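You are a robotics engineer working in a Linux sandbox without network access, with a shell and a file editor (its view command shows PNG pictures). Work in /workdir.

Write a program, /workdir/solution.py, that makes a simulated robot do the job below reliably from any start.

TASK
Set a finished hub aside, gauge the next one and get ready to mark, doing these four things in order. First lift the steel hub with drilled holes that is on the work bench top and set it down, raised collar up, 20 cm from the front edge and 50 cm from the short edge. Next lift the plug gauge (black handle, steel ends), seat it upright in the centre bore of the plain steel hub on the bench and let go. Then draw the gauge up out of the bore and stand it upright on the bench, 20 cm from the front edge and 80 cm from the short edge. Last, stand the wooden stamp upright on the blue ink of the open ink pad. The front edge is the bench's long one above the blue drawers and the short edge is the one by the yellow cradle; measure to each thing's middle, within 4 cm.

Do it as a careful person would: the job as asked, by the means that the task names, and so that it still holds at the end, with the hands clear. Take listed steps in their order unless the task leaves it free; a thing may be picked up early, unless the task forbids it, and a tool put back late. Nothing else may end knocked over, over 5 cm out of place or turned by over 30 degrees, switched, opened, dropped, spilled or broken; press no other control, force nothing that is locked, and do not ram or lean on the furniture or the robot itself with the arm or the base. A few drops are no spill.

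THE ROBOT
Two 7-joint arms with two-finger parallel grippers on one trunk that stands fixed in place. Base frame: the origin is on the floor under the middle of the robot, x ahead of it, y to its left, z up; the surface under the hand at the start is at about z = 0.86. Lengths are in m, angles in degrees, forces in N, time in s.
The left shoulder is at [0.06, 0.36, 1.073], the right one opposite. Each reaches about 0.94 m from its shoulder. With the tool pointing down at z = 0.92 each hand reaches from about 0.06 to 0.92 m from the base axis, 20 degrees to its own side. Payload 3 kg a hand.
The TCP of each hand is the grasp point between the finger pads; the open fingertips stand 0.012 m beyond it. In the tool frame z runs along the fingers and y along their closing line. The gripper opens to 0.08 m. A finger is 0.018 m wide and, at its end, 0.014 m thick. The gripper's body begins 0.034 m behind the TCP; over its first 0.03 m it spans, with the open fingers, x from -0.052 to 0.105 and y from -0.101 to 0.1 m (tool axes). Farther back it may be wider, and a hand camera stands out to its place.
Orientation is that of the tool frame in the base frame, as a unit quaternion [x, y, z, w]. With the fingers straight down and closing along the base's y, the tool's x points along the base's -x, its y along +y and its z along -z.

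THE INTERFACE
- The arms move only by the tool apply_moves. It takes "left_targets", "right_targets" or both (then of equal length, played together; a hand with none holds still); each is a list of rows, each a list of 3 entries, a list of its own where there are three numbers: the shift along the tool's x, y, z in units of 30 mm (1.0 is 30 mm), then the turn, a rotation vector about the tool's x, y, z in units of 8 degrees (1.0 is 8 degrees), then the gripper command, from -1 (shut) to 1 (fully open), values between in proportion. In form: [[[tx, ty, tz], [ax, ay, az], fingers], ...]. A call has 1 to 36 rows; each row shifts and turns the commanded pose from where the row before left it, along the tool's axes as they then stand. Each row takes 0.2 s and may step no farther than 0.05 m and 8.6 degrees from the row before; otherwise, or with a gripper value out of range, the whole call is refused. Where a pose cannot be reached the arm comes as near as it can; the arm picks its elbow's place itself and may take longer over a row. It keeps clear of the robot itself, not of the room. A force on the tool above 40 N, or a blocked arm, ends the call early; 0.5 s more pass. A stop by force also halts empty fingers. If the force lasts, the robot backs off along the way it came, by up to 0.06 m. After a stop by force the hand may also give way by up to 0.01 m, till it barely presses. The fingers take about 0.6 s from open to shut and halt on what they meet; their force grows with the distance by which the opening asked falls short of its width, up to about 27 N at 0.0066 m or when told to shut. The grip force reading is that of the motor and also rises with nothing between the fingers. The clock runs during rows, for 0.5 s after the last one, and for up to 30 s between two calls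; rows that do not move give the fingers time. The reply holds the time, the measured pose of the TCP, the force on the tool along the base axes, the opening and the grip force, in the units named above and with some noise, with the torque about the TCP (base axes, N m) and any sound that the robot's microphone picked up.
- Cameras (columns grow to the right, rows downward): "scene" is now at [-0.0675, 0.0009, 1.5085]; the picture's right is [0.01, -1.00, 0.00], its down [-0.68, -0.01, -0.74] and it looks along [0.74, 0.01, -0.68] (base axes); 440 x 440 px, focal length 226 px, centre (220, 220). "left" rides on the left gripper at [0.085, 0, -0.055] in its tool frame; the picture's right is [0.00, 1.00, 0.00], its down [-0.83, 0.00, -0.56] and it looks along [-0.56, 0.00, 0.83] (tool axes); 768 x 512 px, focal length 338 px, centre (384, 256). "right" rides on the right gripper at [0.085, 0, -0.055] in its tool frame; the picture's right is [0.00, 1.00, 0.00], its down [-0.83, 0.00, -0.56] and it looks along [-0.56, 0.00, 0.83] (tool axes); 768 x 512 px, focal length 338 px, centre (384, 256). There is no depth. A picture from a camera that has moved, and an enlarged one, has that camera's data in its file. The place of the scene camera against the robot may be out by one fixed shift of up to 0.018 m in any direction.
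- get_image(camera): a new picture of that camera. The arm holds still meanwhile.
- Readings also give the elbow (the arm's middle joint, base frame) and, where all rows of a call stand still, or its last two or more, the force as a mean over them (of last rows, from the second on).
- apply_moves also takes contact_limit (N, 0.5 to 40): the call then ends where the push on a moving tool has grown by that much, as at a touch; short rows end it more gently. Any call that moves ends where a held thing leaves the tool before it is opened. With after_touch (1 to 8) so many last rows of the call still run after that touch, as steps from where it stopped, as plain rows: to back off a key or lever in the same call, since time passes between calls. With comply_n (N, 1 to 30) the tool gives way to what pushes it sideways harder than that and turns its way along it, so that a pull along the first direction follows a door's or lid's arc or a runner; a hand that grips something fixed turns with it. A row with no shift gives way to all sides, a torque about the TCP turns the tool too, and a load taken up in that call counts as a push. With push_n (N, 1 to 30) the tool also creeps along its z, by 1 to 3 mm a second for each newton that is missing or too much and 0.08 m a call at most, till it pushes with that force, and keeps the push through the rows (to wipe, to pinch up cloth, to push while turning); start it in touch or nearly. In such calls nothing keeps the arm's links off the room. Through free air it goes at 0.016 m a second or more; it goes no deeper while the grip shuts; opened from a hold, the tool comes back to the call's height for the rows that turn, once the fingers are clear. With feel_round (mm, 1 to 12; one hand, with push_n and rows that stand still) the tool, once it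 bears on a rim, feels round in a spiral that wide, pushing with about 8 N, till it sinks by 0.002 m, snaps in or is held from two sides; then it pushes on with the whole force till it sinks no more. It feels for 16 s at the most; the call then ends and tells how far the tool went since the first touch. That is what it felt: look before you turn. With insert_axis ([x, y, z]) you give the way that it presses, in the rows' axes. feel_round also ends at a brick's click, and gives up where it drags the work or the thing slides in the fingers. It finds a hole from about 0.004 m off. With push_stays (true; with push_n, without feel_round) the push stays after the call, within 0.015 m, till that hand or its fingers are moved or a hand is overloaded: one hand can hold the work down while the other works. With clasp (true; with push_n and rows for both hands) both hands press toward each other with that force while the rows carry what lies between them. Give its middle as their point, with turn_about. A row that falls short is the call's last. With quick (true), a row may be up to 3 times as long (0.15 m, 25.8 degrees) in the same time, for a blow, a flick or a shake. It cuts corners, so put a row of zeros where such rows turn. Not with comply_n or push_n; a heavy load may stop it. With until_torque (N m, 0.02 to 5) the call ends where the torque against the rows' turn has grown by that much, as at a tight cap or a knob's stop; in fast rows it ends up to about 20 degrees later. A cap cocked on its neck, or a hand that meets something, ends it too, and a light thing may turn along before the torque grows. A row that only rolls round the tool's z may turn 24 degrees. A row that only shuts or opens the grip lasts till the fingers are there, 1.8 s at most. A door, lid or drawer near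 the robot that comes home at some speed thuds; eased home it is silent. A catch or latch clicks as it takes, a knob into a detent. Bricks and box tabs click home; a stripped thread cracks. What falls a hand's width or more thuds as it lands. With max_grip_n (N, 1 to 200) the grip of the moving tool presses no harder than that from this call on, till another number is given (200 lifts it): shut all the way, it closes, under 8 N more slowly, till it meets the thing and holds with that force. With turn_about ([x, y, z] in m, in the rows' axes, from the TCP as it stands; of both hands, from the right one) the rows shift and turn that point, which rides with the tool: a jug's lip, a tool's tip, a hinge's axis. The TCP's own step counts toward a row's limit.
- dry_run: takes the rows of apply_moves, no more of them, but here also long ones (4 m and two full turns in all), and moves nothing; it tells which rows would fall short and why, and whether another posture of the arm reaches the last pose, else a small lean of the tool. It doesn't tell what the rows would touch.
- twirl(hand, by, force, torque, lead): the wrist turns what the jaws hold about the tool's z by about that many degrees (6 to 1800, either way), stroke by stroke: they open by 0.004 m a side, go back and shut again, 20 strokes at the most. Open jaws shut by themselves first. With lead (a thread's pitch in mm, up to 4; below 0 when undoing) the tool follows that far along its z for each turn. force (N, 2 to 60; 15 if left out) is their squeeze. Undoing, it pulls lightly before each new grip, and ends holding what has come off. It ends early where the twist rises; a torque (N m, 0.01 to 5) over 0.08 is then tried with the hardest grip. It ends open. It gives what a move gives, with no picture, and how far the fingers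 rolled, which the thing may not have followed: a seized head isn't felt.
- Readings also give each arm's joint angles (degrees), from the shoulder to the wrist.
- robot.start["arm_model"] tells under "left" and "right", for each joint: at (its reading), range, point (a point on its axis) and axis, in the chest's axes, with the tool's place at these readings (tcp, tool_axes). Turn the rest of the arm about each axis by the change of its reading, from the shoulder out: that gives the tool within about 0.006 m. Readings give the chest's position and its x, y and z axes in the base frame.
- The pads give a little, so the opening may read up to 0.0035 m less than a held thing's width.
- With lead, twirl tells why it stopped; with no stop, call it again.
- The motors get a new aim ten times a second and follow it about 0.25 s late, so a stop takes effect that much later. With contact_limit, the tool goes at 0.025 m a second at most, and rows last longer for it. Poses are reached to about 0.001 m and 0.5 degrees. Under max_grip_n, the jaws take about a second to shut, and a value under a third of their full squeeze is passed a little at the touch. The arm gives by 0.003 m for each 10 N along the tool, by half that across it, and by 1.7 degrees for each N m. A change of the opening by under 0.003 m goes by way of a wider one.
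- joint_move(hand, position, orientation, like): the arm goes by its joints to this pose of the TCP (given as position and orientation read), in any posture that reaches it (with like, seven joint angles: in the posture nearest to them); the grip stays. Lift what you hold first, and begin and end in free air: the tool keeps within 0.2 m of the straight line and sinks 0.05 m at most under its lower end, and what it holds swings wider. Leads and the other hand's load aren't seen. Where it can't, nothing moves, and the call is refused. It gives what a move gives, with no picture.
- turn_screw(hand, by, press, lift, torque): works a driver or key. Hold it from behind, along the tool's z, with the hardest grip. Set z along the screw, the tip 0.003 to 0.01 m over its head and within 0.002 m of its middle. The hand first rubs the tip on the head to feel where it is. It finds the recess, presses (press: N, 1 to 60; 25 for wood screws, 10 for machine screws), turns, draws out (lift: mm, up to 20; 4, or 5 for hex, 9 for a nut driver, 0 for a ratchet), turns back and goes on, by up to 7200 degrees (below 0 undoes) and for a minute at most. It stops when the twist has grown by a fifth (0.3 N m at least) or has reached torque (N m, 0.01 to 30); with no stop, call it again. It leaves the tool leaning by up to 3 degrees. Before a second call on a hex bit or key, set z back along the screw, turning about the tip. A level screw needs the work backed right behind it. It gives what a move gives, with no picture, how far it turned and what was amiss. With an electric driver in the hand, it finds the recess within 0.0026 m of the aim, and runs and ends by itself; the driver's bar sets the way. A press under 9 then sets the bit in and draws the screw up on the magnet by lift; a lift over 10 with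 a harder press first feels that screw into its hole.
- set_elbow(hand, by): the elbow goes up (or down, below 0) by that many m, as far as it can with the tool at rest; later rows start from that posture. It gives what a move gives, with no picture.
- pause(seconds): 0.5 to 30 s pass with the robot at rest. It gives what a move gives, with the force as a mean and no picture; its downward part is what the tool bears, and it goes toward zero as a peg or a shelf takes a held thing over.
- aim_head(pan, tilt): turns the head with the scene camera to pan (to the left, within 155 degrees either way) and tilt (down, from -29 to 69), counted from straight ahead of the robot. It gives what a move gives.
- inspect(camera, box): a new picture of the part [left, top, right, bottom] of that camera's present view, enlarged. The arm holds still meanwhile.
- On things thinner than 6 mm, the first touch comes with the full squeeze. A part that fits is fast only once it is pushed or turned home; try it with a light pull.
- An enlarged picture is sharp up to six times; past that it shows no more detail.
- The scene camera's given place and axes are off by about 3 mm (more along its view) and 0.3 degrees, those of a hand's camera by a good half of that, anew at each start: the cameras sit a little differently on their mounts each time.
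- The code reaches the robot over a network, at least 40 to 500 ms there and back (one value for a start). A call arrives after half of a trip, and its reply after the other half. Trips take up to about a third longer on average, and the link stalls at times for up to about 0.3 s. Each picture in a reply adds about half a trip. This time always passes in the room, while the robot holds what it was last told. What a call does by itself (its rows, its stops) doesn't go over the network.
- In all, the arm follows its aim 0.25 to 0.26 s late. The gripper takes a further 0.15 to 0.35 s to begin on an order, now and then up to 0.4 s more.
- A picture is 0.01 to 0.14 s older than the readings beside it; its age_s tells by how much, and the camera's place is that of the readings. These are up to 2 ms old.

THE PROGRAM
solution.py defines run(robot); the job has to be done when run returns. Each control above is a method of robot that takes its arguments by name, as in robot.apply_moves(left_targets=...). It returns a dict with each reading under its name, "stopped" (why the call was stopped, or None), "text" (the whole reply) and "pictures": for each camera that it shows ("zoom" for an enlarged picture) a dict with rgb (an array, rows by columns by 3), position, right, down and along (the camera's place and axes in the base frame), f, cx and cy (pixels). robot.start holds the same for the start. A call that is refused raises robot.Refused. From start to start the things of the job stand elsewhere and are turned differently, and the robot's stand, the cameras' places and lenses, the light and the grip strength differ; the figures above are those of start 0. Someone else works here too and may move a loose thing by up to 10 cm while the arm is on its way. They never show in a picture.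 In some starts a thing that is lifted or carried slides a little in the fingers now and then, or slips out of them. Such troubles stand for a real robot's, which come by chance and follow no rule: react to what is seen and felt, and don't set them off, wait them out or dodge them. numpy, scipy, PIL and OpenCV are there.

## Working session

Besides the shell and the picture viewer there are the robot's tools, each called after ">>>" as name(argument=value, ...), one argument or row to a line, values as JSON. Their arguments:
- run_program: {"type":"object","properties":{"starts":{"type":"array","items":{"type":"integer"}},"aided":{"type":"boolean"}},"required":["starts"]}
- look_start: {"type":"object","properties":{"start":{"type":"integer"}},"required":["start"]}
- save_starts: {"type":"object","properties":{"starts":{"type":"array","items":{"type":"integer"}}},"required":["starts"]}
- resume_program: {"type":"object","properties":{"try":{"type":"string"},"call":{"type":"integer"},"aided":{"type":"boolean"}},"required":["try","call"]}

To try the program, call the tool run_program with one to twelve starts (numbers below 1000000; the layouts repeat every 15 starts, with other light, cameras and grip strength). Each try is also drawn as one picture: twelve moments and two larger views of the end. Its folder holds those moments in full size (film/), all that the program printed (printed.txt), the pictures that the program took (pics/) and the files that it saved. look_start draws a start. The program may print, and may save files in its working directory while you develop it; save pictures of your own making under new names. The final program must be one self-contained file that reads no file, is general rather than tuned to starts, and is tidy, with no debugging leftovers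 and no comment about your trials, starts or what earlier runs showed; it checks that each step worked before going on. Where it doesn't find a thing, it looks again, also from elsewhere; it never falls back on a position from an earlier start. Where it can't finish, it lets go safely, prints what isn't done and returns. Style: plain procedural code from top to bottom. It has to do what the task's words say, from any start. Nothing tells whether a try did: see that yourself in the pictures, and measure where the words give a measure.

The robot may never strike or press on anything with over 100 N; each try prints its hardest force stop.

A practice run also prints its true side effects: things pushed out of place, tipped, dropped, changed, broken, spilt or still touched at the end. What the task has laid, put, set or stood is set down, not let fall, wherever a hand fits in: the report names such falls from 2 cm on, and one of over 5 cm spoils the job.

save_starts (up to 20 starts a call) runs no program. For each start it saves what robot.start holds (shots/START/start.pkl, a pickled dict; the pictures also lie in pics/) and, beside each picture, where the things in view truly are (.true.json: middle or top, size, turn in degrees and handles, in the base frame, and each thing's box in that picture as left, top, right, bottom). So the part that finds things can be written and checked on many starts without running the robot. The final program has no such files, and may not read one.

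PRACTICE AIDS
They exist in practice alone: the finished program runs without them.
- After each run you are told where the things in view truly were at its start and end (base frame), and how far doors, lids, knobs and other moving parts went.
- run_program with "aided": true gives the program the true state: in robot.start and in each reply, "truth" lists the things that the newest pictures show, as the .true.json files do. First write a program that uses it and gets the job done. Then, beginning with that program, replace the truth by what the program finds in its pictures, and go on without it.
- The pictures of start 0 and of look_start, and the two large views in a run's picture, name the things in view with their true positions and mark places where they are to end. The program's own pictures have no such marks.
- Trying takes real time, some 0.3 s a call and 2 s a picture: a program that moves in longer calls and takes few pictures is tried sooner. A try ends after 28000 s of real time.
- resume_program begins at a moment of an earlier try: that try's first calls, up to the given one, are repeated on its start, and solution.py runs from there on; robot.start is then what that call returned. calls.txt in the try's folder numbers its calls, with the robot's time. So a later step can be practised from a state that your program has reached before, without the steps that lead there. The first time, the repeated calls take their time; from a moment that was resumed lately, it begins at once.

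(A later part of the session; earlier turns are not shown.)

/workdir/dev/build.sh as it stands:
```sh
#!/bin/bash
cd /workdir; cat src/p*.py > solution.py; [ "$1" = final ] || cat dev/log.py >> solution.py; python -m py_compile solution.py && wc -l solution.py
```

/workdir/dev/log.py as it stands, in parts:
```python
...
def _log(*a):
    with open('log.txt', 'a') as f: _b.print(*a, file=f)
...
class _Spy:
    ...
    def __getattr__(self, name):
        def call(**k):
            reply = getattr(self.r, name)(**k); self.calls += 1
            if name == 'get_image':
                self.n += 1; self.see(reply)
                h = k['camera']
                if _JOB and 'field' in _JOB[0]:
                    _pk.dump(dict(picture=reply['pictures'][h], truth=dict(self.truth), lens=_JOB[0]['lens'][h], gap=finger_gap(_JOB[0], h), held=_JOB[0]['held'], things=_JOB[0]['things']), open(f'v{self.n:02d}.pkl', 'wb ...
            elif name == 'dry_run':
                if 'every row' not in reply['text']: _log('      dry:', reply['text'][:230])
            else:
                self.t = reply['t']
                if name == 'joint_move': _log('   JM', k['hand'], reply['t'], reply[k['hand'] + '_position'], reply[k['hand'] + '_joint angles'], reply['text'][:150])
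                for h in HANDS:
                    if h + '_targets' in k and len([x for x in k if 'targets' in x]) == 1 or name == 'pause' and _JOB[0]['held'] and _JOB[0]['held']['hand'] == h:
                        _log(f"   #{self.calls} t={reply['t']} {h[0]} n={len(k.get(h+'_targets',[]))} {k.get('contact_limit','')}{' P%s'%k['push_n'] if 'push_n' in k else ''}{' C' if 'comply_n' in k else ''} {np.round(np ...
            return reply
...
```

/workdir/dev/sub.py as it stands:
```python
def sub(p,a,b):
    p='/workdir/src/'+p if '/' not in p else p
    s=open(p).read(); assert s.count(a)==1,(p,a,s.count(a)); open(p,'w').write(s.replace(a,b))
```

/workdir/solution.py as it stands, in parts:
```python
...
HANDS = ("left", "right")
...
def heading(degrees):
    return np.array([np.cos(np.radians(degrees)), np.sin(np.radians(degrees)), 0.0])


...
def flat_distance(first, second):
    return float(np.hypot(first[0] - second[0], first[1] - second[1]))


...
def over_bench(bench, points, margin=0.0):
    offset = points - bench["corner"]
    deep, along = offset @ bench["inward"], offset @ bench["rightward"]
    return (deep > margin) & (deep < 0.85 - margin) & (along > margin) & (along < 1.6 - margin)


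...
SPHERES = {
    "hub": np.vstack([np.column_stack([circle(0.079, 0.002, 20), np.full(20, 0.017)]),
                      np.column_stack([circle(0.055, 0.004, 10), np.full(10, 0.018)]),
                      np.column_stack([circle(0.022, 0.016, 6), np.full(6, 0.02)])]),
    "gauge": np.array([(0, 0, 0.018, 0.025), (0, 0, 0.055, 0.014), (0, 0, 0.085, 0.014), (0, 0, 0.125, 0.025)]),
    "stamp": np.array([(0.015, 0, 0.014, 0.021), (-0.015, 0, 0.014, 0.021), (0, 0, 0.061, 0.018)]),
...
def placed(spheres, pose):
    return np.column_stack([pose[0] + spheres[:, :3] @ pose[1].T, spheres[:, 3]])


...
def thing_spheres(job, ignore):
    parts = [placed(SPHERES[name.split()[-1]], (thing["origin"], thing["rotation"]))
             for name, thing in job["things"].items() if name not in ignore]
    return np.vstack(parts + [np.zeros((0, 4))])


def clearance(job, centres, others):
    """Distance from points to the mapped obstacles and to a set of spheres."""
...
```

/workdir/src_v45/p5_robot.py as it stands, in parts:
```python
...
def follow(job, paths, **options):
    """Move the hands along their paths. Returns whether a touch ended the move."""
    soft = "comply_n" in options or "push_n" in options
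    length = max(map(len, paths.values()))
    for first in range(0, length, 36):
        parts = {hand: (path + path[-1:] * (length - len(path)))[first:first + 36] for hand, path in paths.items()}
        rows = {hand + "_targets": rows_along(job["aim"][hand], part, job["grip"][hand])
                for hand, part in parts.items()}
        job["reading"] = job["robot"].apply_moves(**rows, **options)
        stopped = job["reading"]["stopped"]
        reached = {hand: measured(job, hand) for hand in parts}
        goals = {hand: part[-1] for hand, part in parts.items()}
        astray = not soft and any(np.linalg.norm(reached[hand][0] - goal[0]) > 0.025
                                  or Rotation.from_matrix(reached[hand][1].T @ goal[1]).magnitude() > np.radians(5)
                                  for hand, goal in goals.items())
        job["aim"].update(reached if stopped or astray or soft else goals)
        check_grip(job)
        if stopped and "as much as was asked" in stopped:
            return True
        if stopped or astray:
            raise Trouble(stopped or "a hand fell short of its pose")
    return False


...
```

```bash
cd /workdir && cat src/p3_map.py && sed -n 1,182p src/p1_pictures.py
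```

```text
# ---------------------------------------------------------------- obstacles

CELL = 0.01
MAP_LOW = np.array([0.0, -1.0, BENCH_Z])
MAP_SHAPE = (140, 220, 60)


def stereo_points(reference, others):
    """3D points of the textured parts of a view, by a sweep of depths against other views."""
    def blurred(image):
        return cv2.blur(image, (7, 7))

    def detail(view):
        grey = cv2.GaussianBlur(view["image"].mean(2), (0, 0), 0.8)
        return grey - cv2.GaussianBlur(grey, (0, 0), 6)

    height, width = reference["free"].shape
    pixels = np.dstack(np.meshgrid(np.arange(width), np.arange(height))).astype(float)
    pattern = detail(reference)
    mean = blurred(pattern)
    variance = np.maximum(blurred(pattern * pattern) - mean * mean, 0)
    layers = [np.dstack([detail(view), view["free"]]) for view in others]
    corners = pixels[[0, 0, -1, -1], [0, -1, -1, 0]]
    inverse_depths = np.arange(0.2, 4.2, 0.025)
    best, choice = np.full((height, width), -1.0, np.float32), np.zeros((height, width), np.float32)
    for inverse in inverse_depths:
        plane = reference["position"] + rays(reference, corners) / inverse
        match = np.ones((height, width), np.float32)
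        for view, layer in zip(others, layers):
            warp = cv2.getPerspectiveTransform(corners.astype(np.float32), project(view, plane).astype(np.float32))
            other, free = cv2.split(cv2.warpPerspective(layer, warp, (width, height),
                                                        flags=cv2.INTER_LINEAR | cv2.WARP_INVERSE_MAP))
            other_mean = blurred(other)
            spread = variance + blurred(other * other) - other_mean * other_mean
            match = np.minimum(match, free * 2 * (blurred(pattern * other) - mean * other_mean) / (spread + 2))
        better = match > best
        best[better], choice[better] = match[better], inverse
    levels = np.where((best > 0.75) & (variance > 8) & (reference["free"] > 0), choice * 40, 0).astype(np.int16)
    cv2.filterSpeckles(levels, 0, 60, 1)
    good = levels > 0
    return reference["position"] + rays(reference, pixels[good]) / choice[good][:, None]


def confirmed(points, reference, witnesses):
    """The points whose colour most of the witness views that see them agree on."""
    points = points[(points[:, 2] > BENCH_Z + 0.015) & (points[:, 0] < MAP_LOW[0] + MAP_SHAPE[0] * CELL)]
    points = points[:len(points) // 100 * 100].reshape(-1, 100, 3)
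    if len(points) == 0:
        return np.zeros((0, 3))
    colour = sample(reference, reference["image"], points)
    votes = 0
    for view in witnesses:
        alike = np.abs(sample(view, view["image"], points) - colour).max(-1) < 40
        votes = votes + np.where(alike, 1, -1) * (sample(view, view["free"], points) > 0.99)
    return points[votes >= 0]


def height_map(points, known):
    """Heights of what stands on the bench, without the things that the known spheres cover."""
    for x, y, z, radius in known:
        beside = np.hypot(points[:, 0] - x, points[:, 1] - y) > radius + 0.026
        points = points[beside | (points[:, 2] > z + radius + 0.05)]
    cells = np.floor((points - MAP_LOW) / CELL).astype(int)
    cells = cells[np.all((cells >= (0, 0, 2)) & (cells < MAP_SHAPE), 1)]
    counts = np.zeros(MAP_SHAPE, np.float32)
    np.add.at(counts, tuple(cells.T), 1)
    solid = (counts >= 2) & (ndimage.uniform_filter(counts, 3) * 27 >= 30)
    labels, count = ndimage.label(ndimage.binary_dilation(solid, np.ones((3, 3, 7))))
    grounded = np.isin(np.arange(count + 1), labels[:, :, :3])
    large = np.bincount(labels[solid], minlength=count + 1) >= 60
    solid &= (grounded | large)[labels]
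    return (solid * np.arange(1, MAP_SHAPE[2] + 1)).max(2) * CELL


def distance_field(heights):
    solid = np.arange(MAP_SHAPE[2]) * CELL < heights[:, :, None] - 1e-6
    if not solid.any():
        return np.ones(MAP_SHAPE, np.float32)
    return (ndimage.distance_transform_edt(~solid) * CELL - CELL / 2).astype(np.float32)


# ---------------------------------------------------------------- pictures

def project(view, points):
    offset = points - view["position"]
    scale = view["f"] / np.maximum(offset @ view["along"], 1e-3)
    return np.stack([view["cx"] - 0.5 + scale * (offset @ view["right"]),
                     view["cy"] - 0.5 + scale * (offset @ view["down"])], -1)


def rays(view, pixels):
    """Directions through pixels, scaled to unit depth."""
    return (view["along"] + (pixels[..., :1] + 0.5 - view["cx"]) / view["f"] * view["right"]
            + (pixels[..., 1:] + 0.5 - view["cy"]) / view["f"] * view["down"])


def at_height(view, pixels, height):
    """Where the rays through pixels meet a level plane that high above the bench."""
    ray = rays(view, np.asarray(pixels, float))
    drop = BENCH_Z + height - view["position"][2]
    return view["position"] + ray * drop / np.minimum(ray[..., 2:], -1e-3)


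def sample(view, image, points):
    """Values of an image of this view at 3D points; zero outside the picture."""
    pixels = np.clip(project(view, points), -1e4, 1e4).astype(np.float32)
    values = cv2.remap(np.asarray(image, np.float32), pixels.reshape(-1, pixels.shape[-2], 2), None, cv2.INTER_LINEAR)
    return values.reshape(pixels.shape[:-1] + image.shape[2:])


def silhouette(view, hulls):
    mask = np.zeros(view["rgb"].shape[:2], np.uint8)
    for points in hulls:
        pixels = np.round(np.clip(project(view, points), -4000, 4000) * 16).astype(np.int32)
        cv2.fillConvexPoly(mask, cv2.convexHull(pixels), 1, shift=4)
    return mask


def finger_hulls(pose, gap):
    hulls = []
    for side in (1, -1):
        pad = box_corners((-0.011, 0.011), (gap / 2 - 0.003, gap / 2 + 0.017), (-0.008, 0.013))
        shank = np.vstack([box_corners((-0.011, 0.011), (gap / 2 + 0.006, gap / 2 + 0.018), (-0.004,)),
                           box_corners((-0.014, 0.014), (gap / 2 + 0.004, gap / 2 + 0.046), (-0.045,))])
        hulls += [pose[0] + (part * (1, side, 1)) @ pose[1].T for part in (pad, shank)]
    return hulls


def camera_axes(picture):
    return Rotation.from_matrix(np.column_stack([picture[k] for k in ("right", "down", "along")])).as_matrix()


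def new_lens(picture, pose):
    """How a hand camera is said to sit on its tool, with no corrections yet."""
    return {"place": pose[1].T @ (picture["position"] - pose[0]), "axes": pose[1].T @ camera_axes(picture),
            "shift": np.zeros(3), "gain": np.ones(3)}


def make_view(picture, gap, lens):
    """A hand camera's picture with its place and colours corrected and the fingers masked."""
    rotation = camera_axes(picture) @ lens["axes"].T
    view = dict(picture, picture=picture, gap=gap, pose=(picture["position"] - rotation @ lens["place"], rotation))
    view["position"] = picture["position"] + rotation @ lens["shift"]
    view["image"] = picture["rgb"].astype(np.float32) * lens["gain"].astype(np.float32)
    view["free"] = 1 - silhouette(view, finger_hulls(view["pose"], gap)).astype(np.float32)
    return view


def level_grid(xs, ys, height):
    return np.stack(np.broadcast_arrays(xs[:, None], ys[None, :], BENCH_Z + height), -1)


def calibrate_lens(views, lens):
    """Colour gains that make the bench mid grey, and the camera's offset from its given place.

    The offset is found from the borders between the black pads and the grey fingers.
    """
    first = views[0]
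    bench = level_grid(np.arange(0.42, 0.85, 0.01), np.arange(-0.5, 0.55, 0.01), 0.0)
    colours = np.vstack([sample(view, view["image"], bench)[sample(view, view["free"], bench) > 0.99]
                         for view in views])
    gain = 128 / np.maximum(np.median(colours, 0), 10)

    grey = cv2.GaussianBlur(np.median([view["image"].mean(2) for view in views], 0), (0, 0), 1.0)
    run = np.linspace(0.12, 0.88, 12)[:, None]
    corner = np.array([0.009, first["gap"] / 2 + 0.0092, -0.005])
    border = np.vstack([corner + run * (0, 0, 0.0155), corner + run * (-0.018, 0, 0)])
    position, rotation = first["pose"]

    def contrast(shifts):
        total = 0
        for side, outward in itertools.product((1, -1), (1, -1)):
            points = (border + (0, outward * 0.0005, 0)) * (1, side, 1) - shifts[:, None]
            total = total + outward * sample(first, grey, position + points @ rotation.T).mean(1)
        return total

    shift, _ = best_on_grid(contrast, np.zeros(3), [0.005] * 3, (17, 7, 7))
    return {"gain": lens["gain"] * gain, "shift": lens["shift"] + shift}


def edge_field(view, blur):
    """Per pixel, the direction of the edge as a doubled angle, weighted by its soft strength."""
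    key = ("edges", blur)
    if key not in view:
        brightness_and_tint = np.array([[1 / 3, 1 / 3, 1 / 3], [2, -4, 2]], np.float32)
        image = cv2.GaussianBlur(view["image"] @ brightness_and_tint.T, (0, 0), blur)
        gx = cv2.Sobel(image, cv2.CV_32F, 1, 0, scale=blur / 8)
        gy = cv2.Sobel(image, cv2.CV_32F, 0, 1, scale=blur / 8)
        xx, yy, xy = (gx * gx).sum(2), (gy * gy).sum(2), (gx * gy).sum(2)
        strength = np.sqrt(xx + yy) + 1e-3
        weight = view["free"] / (strength * (strength + 6))
        view[key] = np.dstack([(xx - yy) * weight, 2 * xy * weight])
    return view[key]


def edge_support(view, blur, points, tangents):
    """How well the picture shows an edge at each 3D point that runs along its tangent."""
    run = unit(project(view, points + 0.001 * tangents) - project(view, points))
    field = sample(view, edge_field(view, blur), points)
    return -(field[..., 0] * (run[..., 0] ** 2 - run[..., 1] ** 2)
             + field[..., 1] * 2 * run[..., 0] * run[..., 1])


def hidden_by(cylinder, points, eye):
    radius, bottom, top = cylinder
    ray = eye - points
    a = np.maximum((ray[..., :2] ** 2).sum(-1), 1e-12)
    b = (ray[..., :2] * points[..., :2]).sum(-1)
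    c = (points[..., :2] ** 2).sum(-1) - (radius - 0.0005) ** 2
    root = np.sqrt(np.maximum(b * b - a * c, 0))
    rise = np.where(np.abs(ray[..., 2]) < 1e-9, 1e-9, ray[..., 2])
    ends = np.sort([(bottom + 0.0005 - points[..., 2]) / rise, (top - 0.0005 - points[..., 2]) / rise], 0)
    enter = np.maximum(np.maximum((-b - root) / a, ends[0]), 0)
    return np.minimum(np.minimum((-b + root) / a, ends[1]), 1) > enter + 1e-6


def outline(cylinders, eye, rings=()):
    """Visible edge points and their tangents of a stack of cylinders, in its own frame."""
    points, tangents = [], []
    for radius, height in [(c[0], z) for c in cylinders for z in c[1:]] + list(rings):
        ring = circle(radius, height, int(np.clip(radius * 1800, 16, 72)))
        points.append(ring)
        tangents.append(unit(np.cross(UP, ring)))
    for radius, bottom, top in cylinders:
        distance = np.hypot(*eye[:2])
        if distance > radius * 1.5:
            for side in (1, -1):
                flank = radius * heading(bearing(eye) + side * np.degrees(np.arccos(radius / distance)))
                heights = np.arange(bottom + 0.002, top, 0.004)
                points.append(flank + heights[:, None] * UP)
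                tangents.append(np.tile(UP, (len(heights), 1)))
    points, tangents = np.vstack(points), np.vstack(tangents)
    seen = ~np.any([hidden_by(cylinder, points, eye) for cylinder in cylinders], 0)
    return points[seen], tangents[seen]


def colour_masks(view):
    """Masks of the colours by which the things are known."""
    if "masks" not in view:
        image = cv2.GaussianBlur(view["image"], (0, 0), 0.7)
        hue, saturation, value = cv2.split(cv2.cvtColor(image / 255, cv2.COLOR_RGB2HSV))
        chroma = saturation * value
        masks = {
            "green": (hue > 95) & (hue < 165) & (saturation > 0.3) & (chroma > 0.08),
            "red": ((hue > 335) | (hue < 14)) & (saturation > 0.4) & (chroma > 0.08),
            "blue": (hue > 205) & (hue < 245) & (saturation > 0.33) & (chroma > 0.15),
            "wood": (hue > 14) & (hue < 42) & (saturation > 0.22) & (saturation < 0.8) & (chroma > 0.09),
            "black": (value < 0.28) & (chroma < 0.1),
            "steel": (saturation < 0.3) & ((image @ (0.5, -1, 0.5) > 4.5 * value) | (view["rgb"].max(2) > 250)),
        }
        for colour in ("green", "red"):
            masks["near " + colour] = ndimage.maximum_filter(masks[colour], 3)
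        view["masks"] = {name: mask & (view["free"] > 0) for name, mask in masks.items()}
    return view["masks"]


def blobs(mask, least):
    """Middles and pixel lists of the connected patches of a mask."""
    count, labels, stats, middles = cv2.connectedComponentsWithStats(mask.astype(np.uint8))
    return [(middles[i], np.argwhere(labels == i)[:, ::-1].astype(float))
            for i in range(1, count) if stats[i, cv2.CC_STAT_AREA] >= least]
```

```bash
cd /workdir && python - <<'E'
import sys; sys.path.insert(0,'dev')
from sub import sub
sub('src/p5_robot.py','''        job["aim"].update(reached if stopped or astray or soft else goals)
''','''        cut_short = stopped or "out of reach" in job["reading"]["text"]
        job["aim"].update(reached if cut_short or astray or soft else goals)
''')
sub('dev/log.py','''                self.t = reply['t']
''','''                self.t = reply['t']
                if 'out of reach' in reply['text']: _log('      dry: REACH', [l for l in reply['text'].split('\\n') if 'out of reach' in l])
''')
E
cat > dev/perturb.py <<'E'

# ---- dev: pretend that each thing was elsewhere when last seen
_rng = np.random.default_rng(int(_time.time() * 1000) % 100000); _done = set()
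def _perturb(job, name):
    if name in _done: return
    _done.add(name); t = job['things'][name]; others = thing_spheres(job, [name]); sp = SPHERES[name.split()[-1]]
    for _ in range(60):
        d = _rng.uniform(0.05, 0.10) * heading(_rng.uniform(0, 360)); o = t['origin'] + d
        s = placed(sp, (o, t['rotation']))
        if (clearance(job, s[:, :3], others) - s[:, 3]).min() > 0.02 and over_bench(job['bench'], o, 0.08) and min(flat_distance(o, job['arms'][h]['points'][0]) for h in HANDS) < 0.86:
            t['origin'] = o; _log('SAY While perturbing', name, np.round(d, 3)); return
_pick_up = pick_up
def pick_up(job, name, target_of):
    _perturb(job, name); hand = _pick_up(job, name, target_of)
    if name != 'drilled hub': _perturb(job, 'plain hub' if name == 'gauge' else 'ink')
    return hand
E
dev/build.sh; cat dev/perturb.py >> solution.py; grep -rn "out of reach" runs/0[0-4]*/log.txt | grep -v "dry:" | head
```

```text
1811 solution.py
```

>>> run_program(
  starts=[1,2,4,6,8,13],
  aided=true,
)

```text
start 1: the program ran to its end; ended at 461 s after 192 calls; force stops 0; side effects: none; picture: runs/053_start1/film.png
truly, at the start (base frame, m): drilled steel hub middle [0.736, 0.253, 0.877], turned -172.0 degrees; work bench top [0.79, -0.3, 0.86], turned -90.0 degrees; bore plug gauge middle [0.786, 0.044, 0.93], turned -93.0 degrees; hub bore top [0.753, -0.224, 0.86], turned 64.0 degrees; rubber stamp middle [0.555, -0.226, 0.899], turned 116.0 degrees; ink pad top [0.496, -0.422, 0.874], turned -21.0 degrees; ink pad middle [0.509, -0.388, 0.868], turned -21.0 degrees; plain steel hub middle [0.753, -0.224, 0.877], turned 104.0 degrees; left bench drawer middle [0.541, 0.2, 0.731], slid to 0.0 (shut 0.0, open 0.34)
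truly, at the end (base frame, m): drilled steel hub middle [0.572, 0.27, 0.877], turned -171.0 degrees; work bench top [0.79, -0.3, 0.86], turned -90.0 degrees; bore plug gauge middle [0.569, -0.03, 0.93], turned -94.0 degrees; hub bore top [0.753, -0.224, 0.86], turned 64.0 degrees; rubber stamp middle [0.493, -0.425, 0.913], turned 159.0 degrees; ink pad top [0.496, -0.422, 0.874], turned -21.0 degrees; ink pad middle [0.509, -0.388, 0.868], turned -21.0 degrees
truly, parts that move: left bench drawer slides from 0 (shut) to 340 (open) mm: 0 at the start, 0 to 0 on the way, 0 at the end; small spray bottle trigger turns from 0 (shut) to 20 (open) degrees: -0 at the start, -0 to -0 on the way, -0 at the end; right bench drawer slides from 0 (shut) to 340 (open) mm: 0 at the start, 0 to 0 on the way, 0 at the end
Trying to seat the gauge in the plain hub: the gauge is not in the fingers
Trying to stand the stamp on the ink: the stamp is not in the fingers
All four steps are done.

start 2: the program ran to its end; ended at 871 s after 379 calls; force stops 0; side effects: none; picture: runs/053_start2/film.png
truly, at the start (base frame, m): drilled steel hub middle [0.657, 0.223, 0.877], turned 36.0 degrees; work bench top [0.64, -0.25, 0.86], turned -90.0 degrees; bore plug gauge middle [0.888, -0.098, 0.93], turned -170.0 degrees; hub bore top [0.653, -0.14, 0.86], turned 16.0 degrees; rubber stamp middle [0.338, -0.24, 0.899], turned -26.0 degrees; ink pad top [0.356, -0.374, 0.874], turned -121.0 degrees; small spray bottle trigger middle [0.861, 0.02, 1.04], turned to -0.0 degrees (shut 0.0, open 20.0); plain steel hub middle [0.653, -0.14, 0.877], turned 56.0 degrees; ink pad middle [0.387, -0.392, 0.868], turned -121.0 degrees; small spray bottle middle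 [0.89, 0.01, 0.972], turned -20.0 degrees; wire brush middle [0.89, 0.27, 0.88], turned -87.0 degrees
truly, at the end (base frame, m): drilled steel hub middle [0.424, 0.318, 0.877], turned 37.0 degrees; work bench top [0.64, -0.25, 0.86], turned -90.0 degrees; bore plug gauge middle [0.422, 0.015, 0.93], turned -169.0 degrees; hub bore top [0.653, -0.14, 0.86], turned 16.0 degrees; rubber stamp middle [0.351, -0.374, 0.913], turned 59.0 degrees; ink pad top [0.356, -0.374, 0.874], turned -121.0 degrees; feeder index button middle [0.625, -0.645, 0.93], slid to -0.0 (shut 0.0, open 0.004); ink pad middle [0.387, -0.392, 0.868], turned -121.0 degrees; mark button middle [0.625, -0.718, 0.93], slid to -0.0 (shut 0.0, open 0.004)
truly, parts that move: small spray bottle trigger turns from 0 (shut) to 20 (open) degrees: -0 at the start, -0 to -0 on the way, -0 at the end; left bench drawer slides from 0 (shut) to 340 (open) mm: 0 at the start, 0 to 0 on the way, 0 at the end; right bench drawer slides from 0 (shut) to 340 (open) mm: 0 at the start, 0 to 0 on the way, 0 at the end; feeder index button slides from 0 (shut) to 4 (open) mm: -0 at the start, -0 to -0 on the way, -0 at the end; mark button slides from 0 (shut) to 4 (open) mm: -0 at the start, -0 to -0 on the way, -0 at the end
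Trying to seat the gauge in the plain hub: the gauge is not in the fingers
Trying to stand the gauge on the bench: the gauge is not in the fingers
Trying to stand the gauge on the bench: the gauge is not in the fingers
Trying to stand the stamp on the ink: no clear way to carry the stamp
While setting down: the stamp is not in the fingers
Trying to stand the stamp on the ink: the stamp is not in sight where it was
Trying to stand the stamp on the ink: the stamp is not in sight where it was
Trying to stand the stamp on the ink: the stamp is not in sight where it was
Trying to stand the stamp on the ink: stopped in row 13 (right hand): the arm was blocked; the commanded pose is now the measured one
While drawing back: stopped in row 3 (right hand): the arm was blocked (hand on something outside); the commanded pose is now the measured one
While drawing back: stopped in row 4 (right hand): the arm was blocked (hand on something outside); the commanded pose is now the measured one
All four steps are done.

start 4: the program ran to its end; ended at 582 s after 250 calls; force stops 0; side effects: none; picture: runs/053_start4/film.png
truly, at the start (base frame, m): drilled steel hub middle [0.715, 0.107, 0.877], turned -144.0 degrees; work bench top [0.69, -0.3, 0.86], turned -90.0 degrees; bore plug gauge middle [0.529, 0.099, 0.93], turned 7.0 degrees; hub bore top [0.7, -0.247, 0.86], turned -126.0 degrees; rubber stamp middle [0.421, -0.172, 0.899], turned 111.0 degrees; ink pad top [0.599, -0.42, 0.874], turned 156.0 degrees; ink pad middle [0.584, -0.453, 0.868], turned 156.0 degrees; plain steel hub middle [0.7, -0.247, 0.877], turned -86.0 degrees
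truly, at the end (base frame, m): drilled steel hub middle [0.471, 0.268, 0.877], turned -142.0 degrees; work bench top [0.69, -0.3, 0.86], turned -90.0 degrees; bore plug gauge middle [0.469, -0.03, 0.93], turned -150.0 degrees; hub bore top [0.7, -0.247, 0.86], turned -126.0 degrees; rubber stamp middle [0.598, -0.419, 0.913], turned 157.0 degrees; ink pad top [0.599, -0.42, 0.874], turned 156.0 degrees
truly, parts that move: small spray bottle trigger turns from 0 (shut) to 20 (open) degrees: -0 at the start, -0 to -0 on the way, -0 at the end; left bench drawer slides from 0 (shut) to 340 (open) mm: 0 at the start, 0 to 0 on the way, 0 at the end; right bench drawer slides from 0 (shut) to 340 (open) mm: 0 at the start, 0 to 0 on the way, 0 at the end; feeder index button slides from 0 (shut) to 4 (open) mm: -0 at the start, -0 to -0 on the way, -0 at the end; mark button slides from 0 (shut) to 4 (open) mm: -0 at the start, -0 to -0 on the way, -0 at the end
Trying to seat the gauge in the plain hub: the gauge is not in the fingers
While drawing back: stopped in row 1 (right hand): the held thing left the tool; the commanded pose is now the measured one
Trying to stand the gauge on the bench: the gauge is not in the fingers
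Trying to stand the stamp on the ink: the stamp is not in the fingers
All four steps are done.

start 6: the program ran to its end; ended at 442 s after 183 calls; force stops 1, the hardest at 40 N; side effects: none; picture: runs/053_start6/film.png
truly, at the start (base frame, m): drilled steel hub middle [0.727, 0.317, 0.877], turned 166.0 degrees; work bench top [0.79, -0.2, 0.86], turned -90.0 degrees; bore plug gauge middle [0.657, 0.076, 0.93], turned 14.0 degrees; hub bore top [0.814, -0.182, 0.86], turned 46.0 degrees; rubber stamp middle [0.441, -0.065, 0.899], turned -88.0 degrees; ink pad top [0.518, -0.4, 0.874], turned 89.0 degrees; ink pad middle [0.482, -0.399, 0.868], turned 89.0 degrees; plain steel hub middle [0.814, -0.182, 0.877], turned 86.0 degrees; left bench drawer middle [0.541, 0.3, 0.731], slid to 0.0 (shut 0.0, open 0.34); small spray bottle trigger middle [1.011, 0.07, 1.04], turned to -0.0 degrees (shut 0.0, open 20.0)
truly, at the end (base frame, m): drilled steel hub middle [0.571, 0.369, 0.877], turned 165.0 degrees; work bench top [0.79, -0.2, 0.86], turned -90.0 degrees; bore plug gauge middle [0.568, 0.069, 0.93], turned 14.0 degrees; hub bore top [0.814, -0.182, 0.86], turned 46.0 degrees; rubber stamp middle [0.517, -0.4, 0.913], turned -89.0 degrees; ink pad top [0.518, -0.4, 0.874], turned 89.0 degrees; ink pad middle [0.482, -0.399, 0.868], turned 89.0 degrees
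truly, parts that move: left bench drawer slides from 0 (shut) to 340 (open) mm: 0 at the start, 0 to 0 on the way, 0 at the end; small spray bottle trigger turns from 0 (shut) to 20 (open) degrees: -0 at the start, -0 to -0 on the way, -0 at the end; right bench drawer slides from 0 (shut) to 340 (open) mm: 0 at the start, 0 to 0 on the way, 0 at the end; fixture clamp switch turns from 0 (shut) to 90 (open) degrees: 0 at the start, 0 to 0 on the way, 0 at the end
Trying to set the drilled hub aside: stopped in row 21 (left hand): the force on the tool passed its limit at 40 N (the readings are from after the stop); the commanded pose is now the measured one
All four steps are done.

start 8: the program ran to its end; ended at 390 s after 175 calls; force stops 0; side effects: none; picture: runs/053_start8/film.png
truly, at the start (base frame, m): drilled steel hub middle [0.728, 0.063, 0.877], turned 118.0 degrees; work bench top [0.74, -0.3, 0.86], turned -90.0 degrees; bore plug gauge middle [0.55, -0.077, 0.93], turned -104.0 degrees; hub bore top [0.733, -0.323, 0.86], turned -164.0 degrees; rubber stamp middle [0.563, -0.15, 0.899], turned 83.0 degrees; ink pad top [0.571, -0.543, 0.874], turned 93.0 degrees; ink pad middle [0.535, -0.545, 0.868], turned 93.0 degrees; plain steel hub middle [0.733, -0.323, 0.877], turned -124.0 degrees; small spray bottle trigger middle [0.961, -0.03, 1.04], turned to -0.0 degrees (shut 0.0, open 20.0); left bench drawer middle [0.491, 0.2, 0.731], slid to 0.0 (shut 0.0, open 0.34)
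truly, at the end (base frame, m): drilled steel hub middle [0.519, 0.268, 0.877], turned 119.0 degrees; work bench top [0.74, -0.3, 0.86], turned -90.0 degrees; bore plug gauge middle [0.519, -0.031, 0.93], turned -105.0 degrees; hub bore top [0.733, -0.323, 0.86], turned -164.0 degrees; rubber stamp middle [0.569, -0.546, 0.913], turned 93.0 degrees; ink pad top [0.571, -0.543, 0.874], turned 93.0 degrees; ink pad middle [0.535, -0.545, 0.868], turned 93.0 degrees
truly, parts that move: small spray bottle trigger turns from 0 (shut) to 20 (open) degrees: -0 at the start, -0 to -0 on the way, -0 at the end; left bench drawer slides from 0 (shut) to 340 (open) mm: 0 at the start, 0 to 0 on the way, 0 at the end; right bench drawer slides from 0 (shut) to 340 (open) mm: 0 at the start, 0 to 0 on the way, 0 at the end; fixture clamp switch turns from 0 (shut) to 90 (open) degrees: 0 at the start, 0 to 0 on the way, 0 at the end; main switch turns from 0 (shut) to 90 (open) degrees: 90 at the start, 90 to 90 on the way, 90 at the end
Trying to seat the gauge in the plain hub: the plain hub is not in sight where it was
All four steps are done.

start 13: the program ran to its end; ended at 583 s after 247 calls; force stops 0; side effects: none; picture: runs/053_start13/film.png
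truly, at the start (base frame, m): drilled steel hub middle [0.704, 0.16, 0.877], turned 166.0 degrees; work bench top [0.69, -0.25, 0.86], turned -90.0 degrees; bore plug gauge middle [0.606, -0.028, 0.93], turned 167.0 degrees; hub bore top [0.779, -0.257, 0.86], turned -37.0 degrees; rubber stamp middle [0.617, -0.259, 0.899], turned 105.0 degrees; ink pad top [0.362, -0.344, 0.874], turned -74.0 degrees; ink pad middle [0.397, -0.334, 0.868], turned -74.0 degrees; left bench drawer middle [0.441, 0.25, 0.731], slid to 0.0 (shut 0.0, open 0.34); plain steel hub middle [0.779, -0.257, 0.877], turned 3.0 degrees; right bench drawer middle [0.441, -0.47, 0.731], slid to 0.0 (shut 0.0, open 0.34); wire brush middle [0.94, 0.27, 0.88], turned -87.0 degrees
truly, at the end (base frame, m): drilled steel hub middle [0.47, 0.321, 0.877], turned 166.0 degrees; work bench top [0.69, -0.25, 0.86], turned -90.0 degrees; bore plug gauge middle [0.471, 0.019, 0.93], turned 165.0 degrees; hub bore top [0.779, -0.257, 0.86], turned -37.0 degrees; rubber stamp middle [0.359, -0.344, 0.913], turned 107.0 degrees; ink pad top [0.362, -0.344, 0.874], turned -74.0 degrees; feeder index button middle [0.675, -0.645, 0.93], slid to -0.0 (shut 0.0, open 0.004); ink pad middle [0.397, -0.334, 0.868], turned -74.0 degrees
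truly, parts that move: left bench drawer slides from 0 (shut) to 340 (open) mm: 0 at the start, 0 to 0 on the way, 0 at the end; right bench drawer slides from 0 (shut) to 340 (open) mm: 0 at the start, 0 to 0 on the way, 0 at the end; feeder index button slides from 0 (shut) to 4 (open) mm: -0 at the start, -0 to -0 on the way, -0 at the end; small spray bottle trigger turns from 0 (shut) to 20 (open) degrees: -0 at the start, -0 to -0 on the way, -0 at the end
Trying to seat the gauge in the plain hub: the gauge is not in the fingers
Trying to stand the gauge on the bench: the gauge is not in the fingers
Trying to stand the stamp on the ink: no clear way to carry the stamp
While setting down: the stamp is not in the fingers
All four steps are done.
```

```bash
cd /workdir && echo START6; awk '/perturbing drilled/,/SURVEY/' runs/053_start6/log.txt | cut -c1-190 | head -40; echo START2; awk '/perturbing stamp/,0' runs/053_start2/log.txt | cut -c1-230 | grep -v "^   #.* [lr] n=[0-9]*  \[ 3[78][0-9]" | head -120
```

```text
START6
SAY While perturbing drilled hub [-0.055 -0.002  0.   ]
   #16 t=51.3 r n=16  [ 379.9 -560.  1249.5] F[-0.8  0.1 -1.1] gap 80.2 N0  
PLAN drilled hub left cost 0.0 lean 0 cam 176 q[  0  24   4 114  -2  42   2]
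   #18 t=56.4 l n=20  [671.4 315.3 970.6] F[ 0.3 -0.1 -0.7] gap 79.9 N0  
  SEE v11 drilled hub [0.7275 0.3171 0.86  ] moved 57.1 score 0.47 err [0.5 0.1]
   #20 t=58.2 l n=2  [671.4 315.3 970.7] F[-0.2  0.1  0.1] gap 79.9 N0  
PLAN drilled hub left cost 0.0 lean 0 cam 176 q[ 1 33  3 99 -2 48  1]
   #22 t=64.9 l n=18  [728.7 316.9 970. ] F[ 0.1 -0.1 -0.1] gap 79.9 N0  
  SEE v12 drilled hub [0.7273 0.3172 0.86  ] moved 0.3 score 0.49 err [0.3 0.2]
   #24 t=67.3 l n=4  [726.6 316.8 925.8] F[ 0.4 -0.2  0.3] gap 79.9 N0  
  SEE v13 drilled hub [0.7273 0.317  0.86  ] moved 0.2 score 0.37 err [0.3 0. ]
   #26 t=69.7 l n=1  [726.6 316.8 926.1] F[-0.2  0.2  0.1] gap 0.3 N25  
   #27 t=72.4 l n=8 8 [727.2 316.9 890.6] F[-0.1 -0.8  0.4] gap 0.3 N26  
   #28 t=78.2 l n=1  [727.  316.9 890.5] F[-0.1 -0.1 -0. ] gap 14.9 N0  
   #29 t=81.6 l n=12  [726.9 317.4 932.2] F[ -0.2   0.  -30.2] gap 14.9 N0  
   #30 t=82.9 l n=0  [727.4 317.3 932.2] F[  0.    0.1 -29.5] gap 14.9 N0  
   #32 t=86.6 l n=12  [569.7 368.8 935.8] F[ -0.3  -0.3 -28.2] gap 14.9 N0  
   #33 t=87.8 l n=2  [569.7 368.5 935.7] F[ -0.3   0.4 -29. ] gap 14.9 N0  
   #34 t=91.0 l n=11 12 [569.3 368.6 899.1] F[  1.1   0.8 -29.1] gap 14.9 N0  
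   #35 t=95.9 l n=34 12 [570.9 368.2 890.7] F[-7.5 -0.5 -5.6] gap 14.6 N0 STOP stopped in row 21 (left hand): the force on the tool passed its limit at 40 N (the readings are from after the 
SAY Trying to set the drilled hub aside: stopped in row 21 (left hand): the force on the tool passed its limit at 40 N (the readings are from after the stop); the commanded pose is now the m
   #37 t=99.5 l n=9  [570.9 368.6 935. ] F[  0.1   0.2 -29.4] gap 15.0 N0  
   #38 t=100.6 l n=2  [571.  368.7 934.8] F[ -1.1   0.1 -30.1] gap 15.0 N0  
   #39 t=103.6 l n=10 12 [570.9 369.  898.7] F[ -0.4  -0.2 -29. ] gap 15.0 N0  
   #40 t=108.6 l n=34 12 [572.3 368.7 890.6] F[-1.8  0.9 -4.6] gap 15.0 N0 TOUCH21 
   #41 t=110.2 l n=1  [571.3 368.6 890.7] F[0.2 0.2 0. ] gap 0.1 N29  
   #42 t=111.3 l n=2  [571.3 368.6 890.7] F[-0.2  0.1 -0.2] gap 0.1 N29  
   #44 t=114.6 l n=11  [571.5 367.8 985.8] F[ 0.3 -0.1  0.3] gap 0.1 N28  
   #45 t=116.2 l n=1  [571.5 367.9 985.6] F[ 0.1  0.1 -0. ] gap 79.8 N0  
   #47 t=119.4 l n=11  [ 571.8  368.1 1081.2] F[0.5 0.6 1. ] gap 79.8 N0  
   #48 t=123.2 l n=15  [ 381.2  561.9 1251.1] F[ 0.6 -0.3 -0.4] gap 79.8 N0  
      TRUTH drilled steel hub ([0.727, 0.317, 0.877], 166.0, 0) -> ([0.572, 0.369, 0.877], 165.0, 0)
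SURVEY {'drilled hub': ([0.571, 0.368], 1.0, 0.44), 'plain hub': ([0.807, -0.181], 1.0, 0.42), 'gauge': ([0.655, 0.076], 1.0, np.float64(1.51)), 'stamp': ([0.441, -0.064], 1.0, 1.0), 'ink': 
START2
SAY While perturbing stamp [-0.035  0.045  0.   ]
PLAN stamp left cost 1.0 lean 15 cam 99 q[ 34  20  32 126 -13  24  -7]
   #188 t=432.3 l n=34  [ 291.8 -165.5 1016.5] F[-0.9  0.9 -0.4] gap 79.8 N0  
  SEE v61 stamp [ 0.337  -0.2423  0.86  ] moved 59.2 score 0.99 err [-1.  -2.3]
   #190 t=433.9 l n=2  [ 291.9 -165.5 1016.7] F[-0.1  0.1 -0. ] gap 79.8 N0  
PLAN stamp left cost 1.0 lean 15 cam 100 q[ 37  28  29 113 -17  29  -5]
   #192 t=439.1 l n=14  [ 327.5 -215.4 1018.9] F[0.5 0.1 0.3] gap 79.8 N0  
  SEE v62 stamp [ 0.3369 -0.2422  0.86  ] moved 0.1 score 1.01 err [-1.1 -2.2]
   #194 t=441.4 l n=5  [ 333.3 -230.3  960.8] F[-0.3 -0.2  0.4] gap 79.8 N0  
  SEE v63 stamp [ 0.3377 -0.2425  0.86  ] moved 0.9 score 1.01 err [-0.3 -2.5]
   #196 t=445.0 l n=9 8 [ 337.  -241.7  919.2] F[ 0.8  0.5 -0.6] gap 79.8 N0  
   #197 t=446.9 l n=1  [ 337.  -241.7  918.9] F[-0.1 -0.   0.1] gap 29.6 N41  
SAY While perturbing ink [-0.011 -0.097  0.   ]
SAY Trying to stand the stamp on the ink: no clear way to carry the stamp
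   #199 t=449.4 l n=6  [ 337.1 -242.3  944.9] F[-0.1 -0.1 -0.1] gap 0.0 N30 STOP stopped in row 6 (left hand): the held thing left the tool; the commanded pose is now the measured one 
   #200 t=451.0 l n=0  [ 337.1 -242.3  944.9] F[-0.2 -0.3 -0.1] gap 0.0 N31  
SAY While setting down: the stamp is not in the fingers
   #202 t=454.4 l n=13  [ 332.6 -217.  1057.4] F[-0.1 -0.2  0.2] gap 0.0 N31  
   #203 t=456.0 l n=1  [ 332.6 -217.  1057.5] F[0.2 0.2 0.1] gap 79.9 N0  
      TRUTH rubber stamp ([0.338, -0.24, 0.899], -26.0, 0) -> ([0.334, -0.163, 0.876], -15.0, 89)
SURVEY {'drilled hub': ([0.425, 0.316], 1.0, 0.55), 'plain hub': ([0.65, -0.141], 1.0, 0.46), 'gauge': ([0.421, 0.014], 1.0, np.float64(1.34)), 'stamp': ([0.323, -0.203], 0.0, 0.82), 'ink': ([0.356, -0.375], 1.0, 0.73)} [0.22  0.8
      dry: left hand would fall short: row 27, 28, 29, 30, 31, 32, 33, 34 (row 27: the arm would meet the other arm; short by 0.013 m and 15.0 degrees; another posture of the arm reaches the last pose)
      dry: left hand would fall short: row 28, 29, 30, 31, 32, 33, 34 (row 28: the arm would meet the other arm; short by 0.006 m and 7.0 degrees; no clear posture reaches the last pose from here; it does with the tool turned by [
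PLAN stamp left cost 4.4 lean 15 cam 75 q[ 35  20  25 129   7  22 -54]
   #224 t=515.3 l n=36  [ 343.5 -120.   976.3] F[ 0.   0.2 -0.5] gap 79.9 N0  
   #225 t=516.1 l n=1  [ 343.7 -120.1  976.8] F[-0.  -0.   0.1] gap 79.9 N0  
SAY Trying to stand the stamp on the ink: the stamp is not in sight where it was
   #228 t=520.0 l n=13  [ 350.4  -96.2 1090.1] F[ 0.4  0.2 -0.6] gap 79.9 N0  
SURVEY {'drilled hub': ([0.424, 0.317], 1.0, 0.54), 'plain hub': ([0.651, -0.14], 1.0, 0.53), 'gauge': ([0.421, 0.014], 1.0, np.float64(1.46)), 'stamp': ([0.322, -0.202], 0.0, 0.87), 'ink': ([0.357, -0.375], 1.0, 0.74)} [0.22  0.8
      dry: left hand would fall short: row 27, 28, 29, 30, 31, 32, 33, 34 (row 27: the arm would meet the other arm; short by 0.014 m and 16.0 degrees; another posture of the arm reaches the last pose)
      dry: left hand would fall short: row 28, 29, 30, 31, 32, 33, 34 (row 28: the arm would meet the other arm; short by 0.007 m and 8.0 degrees; no clear posture reaches the last pose from here; it does with the tool turned by [
PLAN stamp left cost 4.3 lean 15 cam 75 q[ 34  20  25 129   6  22 -53]
   #249 t=584.4 l n=36  [ 345.1 -122.7  976.6] F[-0.1  0.2 -0.6] gap 79.9 N0  
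   #250 t=585.2 l n=1  [ 345.2 -122.5  976.8] F[-0.2 -0.2  0.1] gap 79.9 N0  
SAY Trying to stand the stamp on the ink: the stamp is not in sight where it was
   #253 t=589.9 l n=13  [ 350.9  -94.7 1090.2] F[ 0.1 -0.3  0.8] gap 79.9 N0  
SURVEY {'drilled hub': ([0.424, 0.317], 1.0, 0.51), 'plain hub': ([0.651, -0.141], 1.0, 0.5), 'gauge': ([0.421, 0.014], 1.0, np.float64(1.4)), 'stamp': ([0.324, -0.202], 0.0, 0.85), 'ink': ([0.356, -0.375], 1.0, 0.72)} [0.22  0.81
      dry: left hand would fall short: row 27, 28, 29, 30, 31, 32, 33, 34 (row 27: the arm would meet the other arm; short by 0.014 m and 17.0 degrees; another posture of the arm reaches the last pose)
      dry: left hand would fall short: row 28, 29, 30, 31, 32, 33, 34 (row 28: the arm would meet the other arm; short by 0.012 m and 13.0 degrees; no clear posture reaches the last pose from here; it does with the tool turned by 
PLAN stamp left cost 4.2 lean 15 cam 76 q[ 32  21  28 130   4  22 -50]
   #274 t=653.1 l n=36  [ 342.9 -120.2  977.2] F[0.  0.3 0.7] gap 79.9 N0  
   #275 t=654.0 l n=1  [ 343.1 -120.2  977.4] F[-0.  -0.1  0.1] gap 79.9 N0  
SAY Trying to stand the stamp on the ink: the stamp is not in sight where it was
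   #278 t=658.6 l n=13  [ 350.4  -95.2 1089.8] F[-0.3 -0.5  0.1] gap 79.9 N0  
SURVEY {'drilled hub': ([0.425, 0.316], 1.0, 0.54), 'plain hub': ([0.649, -0.141], 1.0, 0.45), 'gauge': ([0.421, 0.013], 1.0, np.float64(1.41)), 'stamp': ([0.322, -0.203], 0.0, 0.82), 'ink': ([0.358, -0.372], 1.0, 0.73)} [0.22  0.
      dry: left hand would fall short: row 27, 28, 29, 30, 31, 32, 33, 34 (row 27: the arm would meet the other arm; short by 0.015 m and 18.0 degrees; another posture of the arm reaches the last pose)
      dry: left hand would fall short: row 28, 29, 30, 31, 32, 33, 34 (row 28: the arm would meet the other arm; short by 0.008 m and 9.0 degrees; no clear posture reaches the last pose from here; it does with the tool turned by [
      dry: left hand would fall short: row 28, 29, 30, 31, 32, 33, 34 (row 28: the arm would meet the other arm; short by 0.006 m and 7.0 degrees; no clear posture reaches the last pose from here; it does with the tool turned by [
      dry: left hand would fall short: row 29, 30, 31, 32, 33, 34 (row 29: the arm would meet the other arm; short by 0.005 m and 4.0 degrees; no clear posture reaches the last pose from here)
      dry: left hand would fall short: row 27, 28, 29, 30, 31, 32, 33, 34 (row 27: the arm would meet the other arm; short by 0.008 m and 8.0 degrees; no clear posture reaches the last pose from here; it does with the tool turned 
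      dry: left hand would fall short: row 27, 28, 29, 30, 31, 32, 33, 34 (row 27: the arm would meet the other arm; short by 0.01 m and 12.0 degrees; another posture of the arm reaches the last pose)
      dry: left hand would fall short: row 28, 29, 30, 31, 32, 33, 34 (row 28: the arm would meet the other arm; short by 0.005 m and 5.0 degrees; no clear posture reaches the last pose from here; it does with the tool turned by [
PLAN stamp right cost 7.7 lean 5 cam 90 q[-36 -57  87 157  68  61  84]
   #305 t=723.2 r n=29  [ 337.5 -136.3  967.9] F[1.3 0.  0.3] gap 80.2 N0  
  SEE v107 stamp [ 0.3237 -0.2021  0.874 ] moved 1.5 score 0.87 err [-10.3 -39.1]
   #307 t=725.6 r n=5  [ 339.4 -139.5  919.7] F[-0.5  0.4 -0.4] gap 80.2 N0  
  SEE v108 stamp [ 0.3242 -0.2028  0.874 ] moved 0.8 score 0.87 err [ -9.8 -39.8]
   #309 t=729.1 r n=8 8 [ 339.7 -146.   877.9] F[ 0.3 -0.6 -0.2] gap 80.2 N0  
   #310 t=730.5 r n=1  [ 339.7 -146.   877.9] F[-0.1  0.   0.1] gap 29.0 N41  
   #312 t=739.1 r n=1  [ 390.7 -120.3  947.8] F[ 0.2  0.9 -0.4] gap 29.0 N41  
      TRUTH rubber stamp ([0.334, -0.163, 0.876], -15.0, 89) -> ([0.389, -0.12, 0.93], 45.0, 2)
  HELD v109 stamp shift [0. 0. 0.] tilt 0.3 err [ 0.9  0.7 -2.2] ([0.389, -0.12, 0.93], 45.0, 2)
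   #315 t=741.2 r n=4  [ 390.1 -119.5  943.2] F[ 0.5 -0.6 -0.1] gap 29.0 N41  
   #316 t=742.2 r n=2  [ 390.1 -119.5  943.3] F[-0.1 -0.2 -0.5] gap 29.0 N41  
   #317 t=743.6 r n=4 3 [ 391.3 -119.9  935.6] F[-1.2  0.1 -0.1] gap 29.0 N41  
   #318 t=748.3 r n=34 3 [ 391.2 -118.1  917.4] F[-0.5  0.3  0.8] gap 29.0 N41 TOUCH20 
   #319 t=749.9 r n=1  [ 391.2 -118.3  917.3] F[ 0.  -0.2  0.2] gap 79.8 N0  
   #320 t=750.9 r n=2  [ 391.2 -118.3  917.3] F[-0.2  0.   0.2] gap 79.8 N0  
   #322 t=754.1 r n=22  [ 463.9 -196.4  940.7] F[-0.6 -0.6 -0.3] gap 79.8 N0 STOP stopped in row 13 (right hand): the arm was blocked; the commanded pose is now the measured one 
SAY Trying to stand the stamp on the ink: stopped in row 13 (right hand): the arm was blocked; the commanded pose is now the measured one
   #324 t=755.4 r n=22  [ 464.9 -195.8  942.7] F[-1.7  3.8  0.1] gap 79.8 N0 STOP stopped in row 3 (right hand): the arm was blocked (hand on something outside); the commanded pose is now the  
SAY While drawing back: stopped in row 3 (right hand): the arm was blocked (hand on something outside); the commanded pose is now the measured one
   #326 t=756.8 r n=22  [ 464.6 -196.7  944.4] F[-0.6 -0.7  0.2] gap 79.8 N0 STOP stopped in row 4 (right hand): the arm was blocked (hand on something outside); the commanded pose is now the  
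SAY While drawing back: stopped in row 4 (right hand): the arm was blocked (hand on something outside); the commanded pose is now the measured one
      TRUTH rubber stamp ([0.389, -0.12, 0.93], 45.0, 2) -> ([0.389, -0.118, 0.899], 45.0, 0)
SURVEY {'drilled hub': ([0.424, 0.317], 1.0, 0.54), 'plain hub': ([0.651, -0.14], 1.0, 0.53), 'gauge': ([0.421, 0.015], 1.0, np.float64(1.45)), 'stamp': ([0.388, -0.118], 1.0, 0.99), 'ink': ([0.355, -0.369], 1.0, 0.73)} [0.22  0.8
PLAN stamp left cost 1.6 lean 0 cam 125 q[ 14  23  43 120 -22  45  15]
   #344 t=800.9 l n=31  [ 392.1 -117.8  998.2] F[-0.8 -0.2  0.1] gap 79.9 N0  
  SEE v120 stamp [ 0.3893 -0.1199  0.86  ] moved 2.4 score 1.03 err [ 0.3 -1.9]
  SEE v121 stamp [ 0.3897 -0.1198  0.86  ] moved 0.4 score 1.02 err [ 0.7 -1.8]
   #348 t=806.2 l n=7 8 [ 389.4 -121.6  921.2] F[-0.6  0.3 -0.3] gap 79.9 N0  
   #351 t=812.5 l n=20  [ 355.6 -372.2  960.7] F[ 0.8 -0.3 -0.4] gap 29.6 N41  
      TRUTH rubber stamp ([0.389, -0.118, 0.899], 45.0, 0) -> ([0.354, -0.37, 0.939], 59.0, 0)
  HELD v122 stamp shift [-0.4  0.4 -2. ] tilt 0.6 err [ 0.6 -2.2 -2.6] ([0.354, -0.37, 0.939], 59.0, 0)
  SEE v122 ink [ 0.3529 -0.3734  0.874 ] moved 4.5 score 0.67 err [-3.1  0.6]
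   #353 t=814.0 l n=2  [ 354.3 -375.4  962.5] F[0.1 0.  0.1] gap 29.6 N41  
   #354 t=815.2 l n=3 3 [ 354.  -375.9  956.3] F[-0.5 -0.6 -1.3] gap 29.6 N41  
   #355 t=820.2 l n=34 3 [ 352.9 -375.6  935.2] F[-0.4 -0.2  1.5] gap 29.6 N41 TOUCH22 
   #356 t=821.5 l n=1  [ 352.9 -375.5  935.1] F[ 0.1 -0.   0.3] gap 79.9 N0  
   #357 t=822.5 l n=2  [ 352.9 -375.5  935.2] F[-0.2  0.4 -0.1] gap 79.9 N0  
      dry: REACH ['left hand out of reach, approached as far as the arm can: row 9 (row 9: the arm is stretched; short by 0.006 m and 0.0 degrees)']
   #359 t=825.0 l n=11  [ 353.  -374.  1020.9] F[0.1 0.6 0. ] gap 79.9 N0  
      TRUTH rubber stamp ([0.354, -0.37, 0.939], 59.0, 0) -> ([0.351, -0.374, 0.913], 59.0, 0)
  SEE v123 stamp [ 0.3508 -0.3747  0.874 ] moved 2.5 score 0.97 err [-0.2 -0.7]
  SEE v123 ink [ 0.3558 -0.3725  0.874 ] moved 3.0 score 0.71 err [-0.2  1.5]
SURVEY {'drilled hub': ([0.424, 0.317], 1.0, 0.49), 'plain hub': ([0.651, -0.141], 1.0, 0.49), 'gauge': ([0.421, 0.014], 1.0, np.float64(1.4)), 'stamp': ([0.35, -0.373], 1.0, 0.93), 'ink': ([0.353, -0.373], 1.0, 0.68)} [0.22  0.81
SAY All four steps are done.
CPU 332 MB 324
END t 870.9 calls 379 pics 133
```

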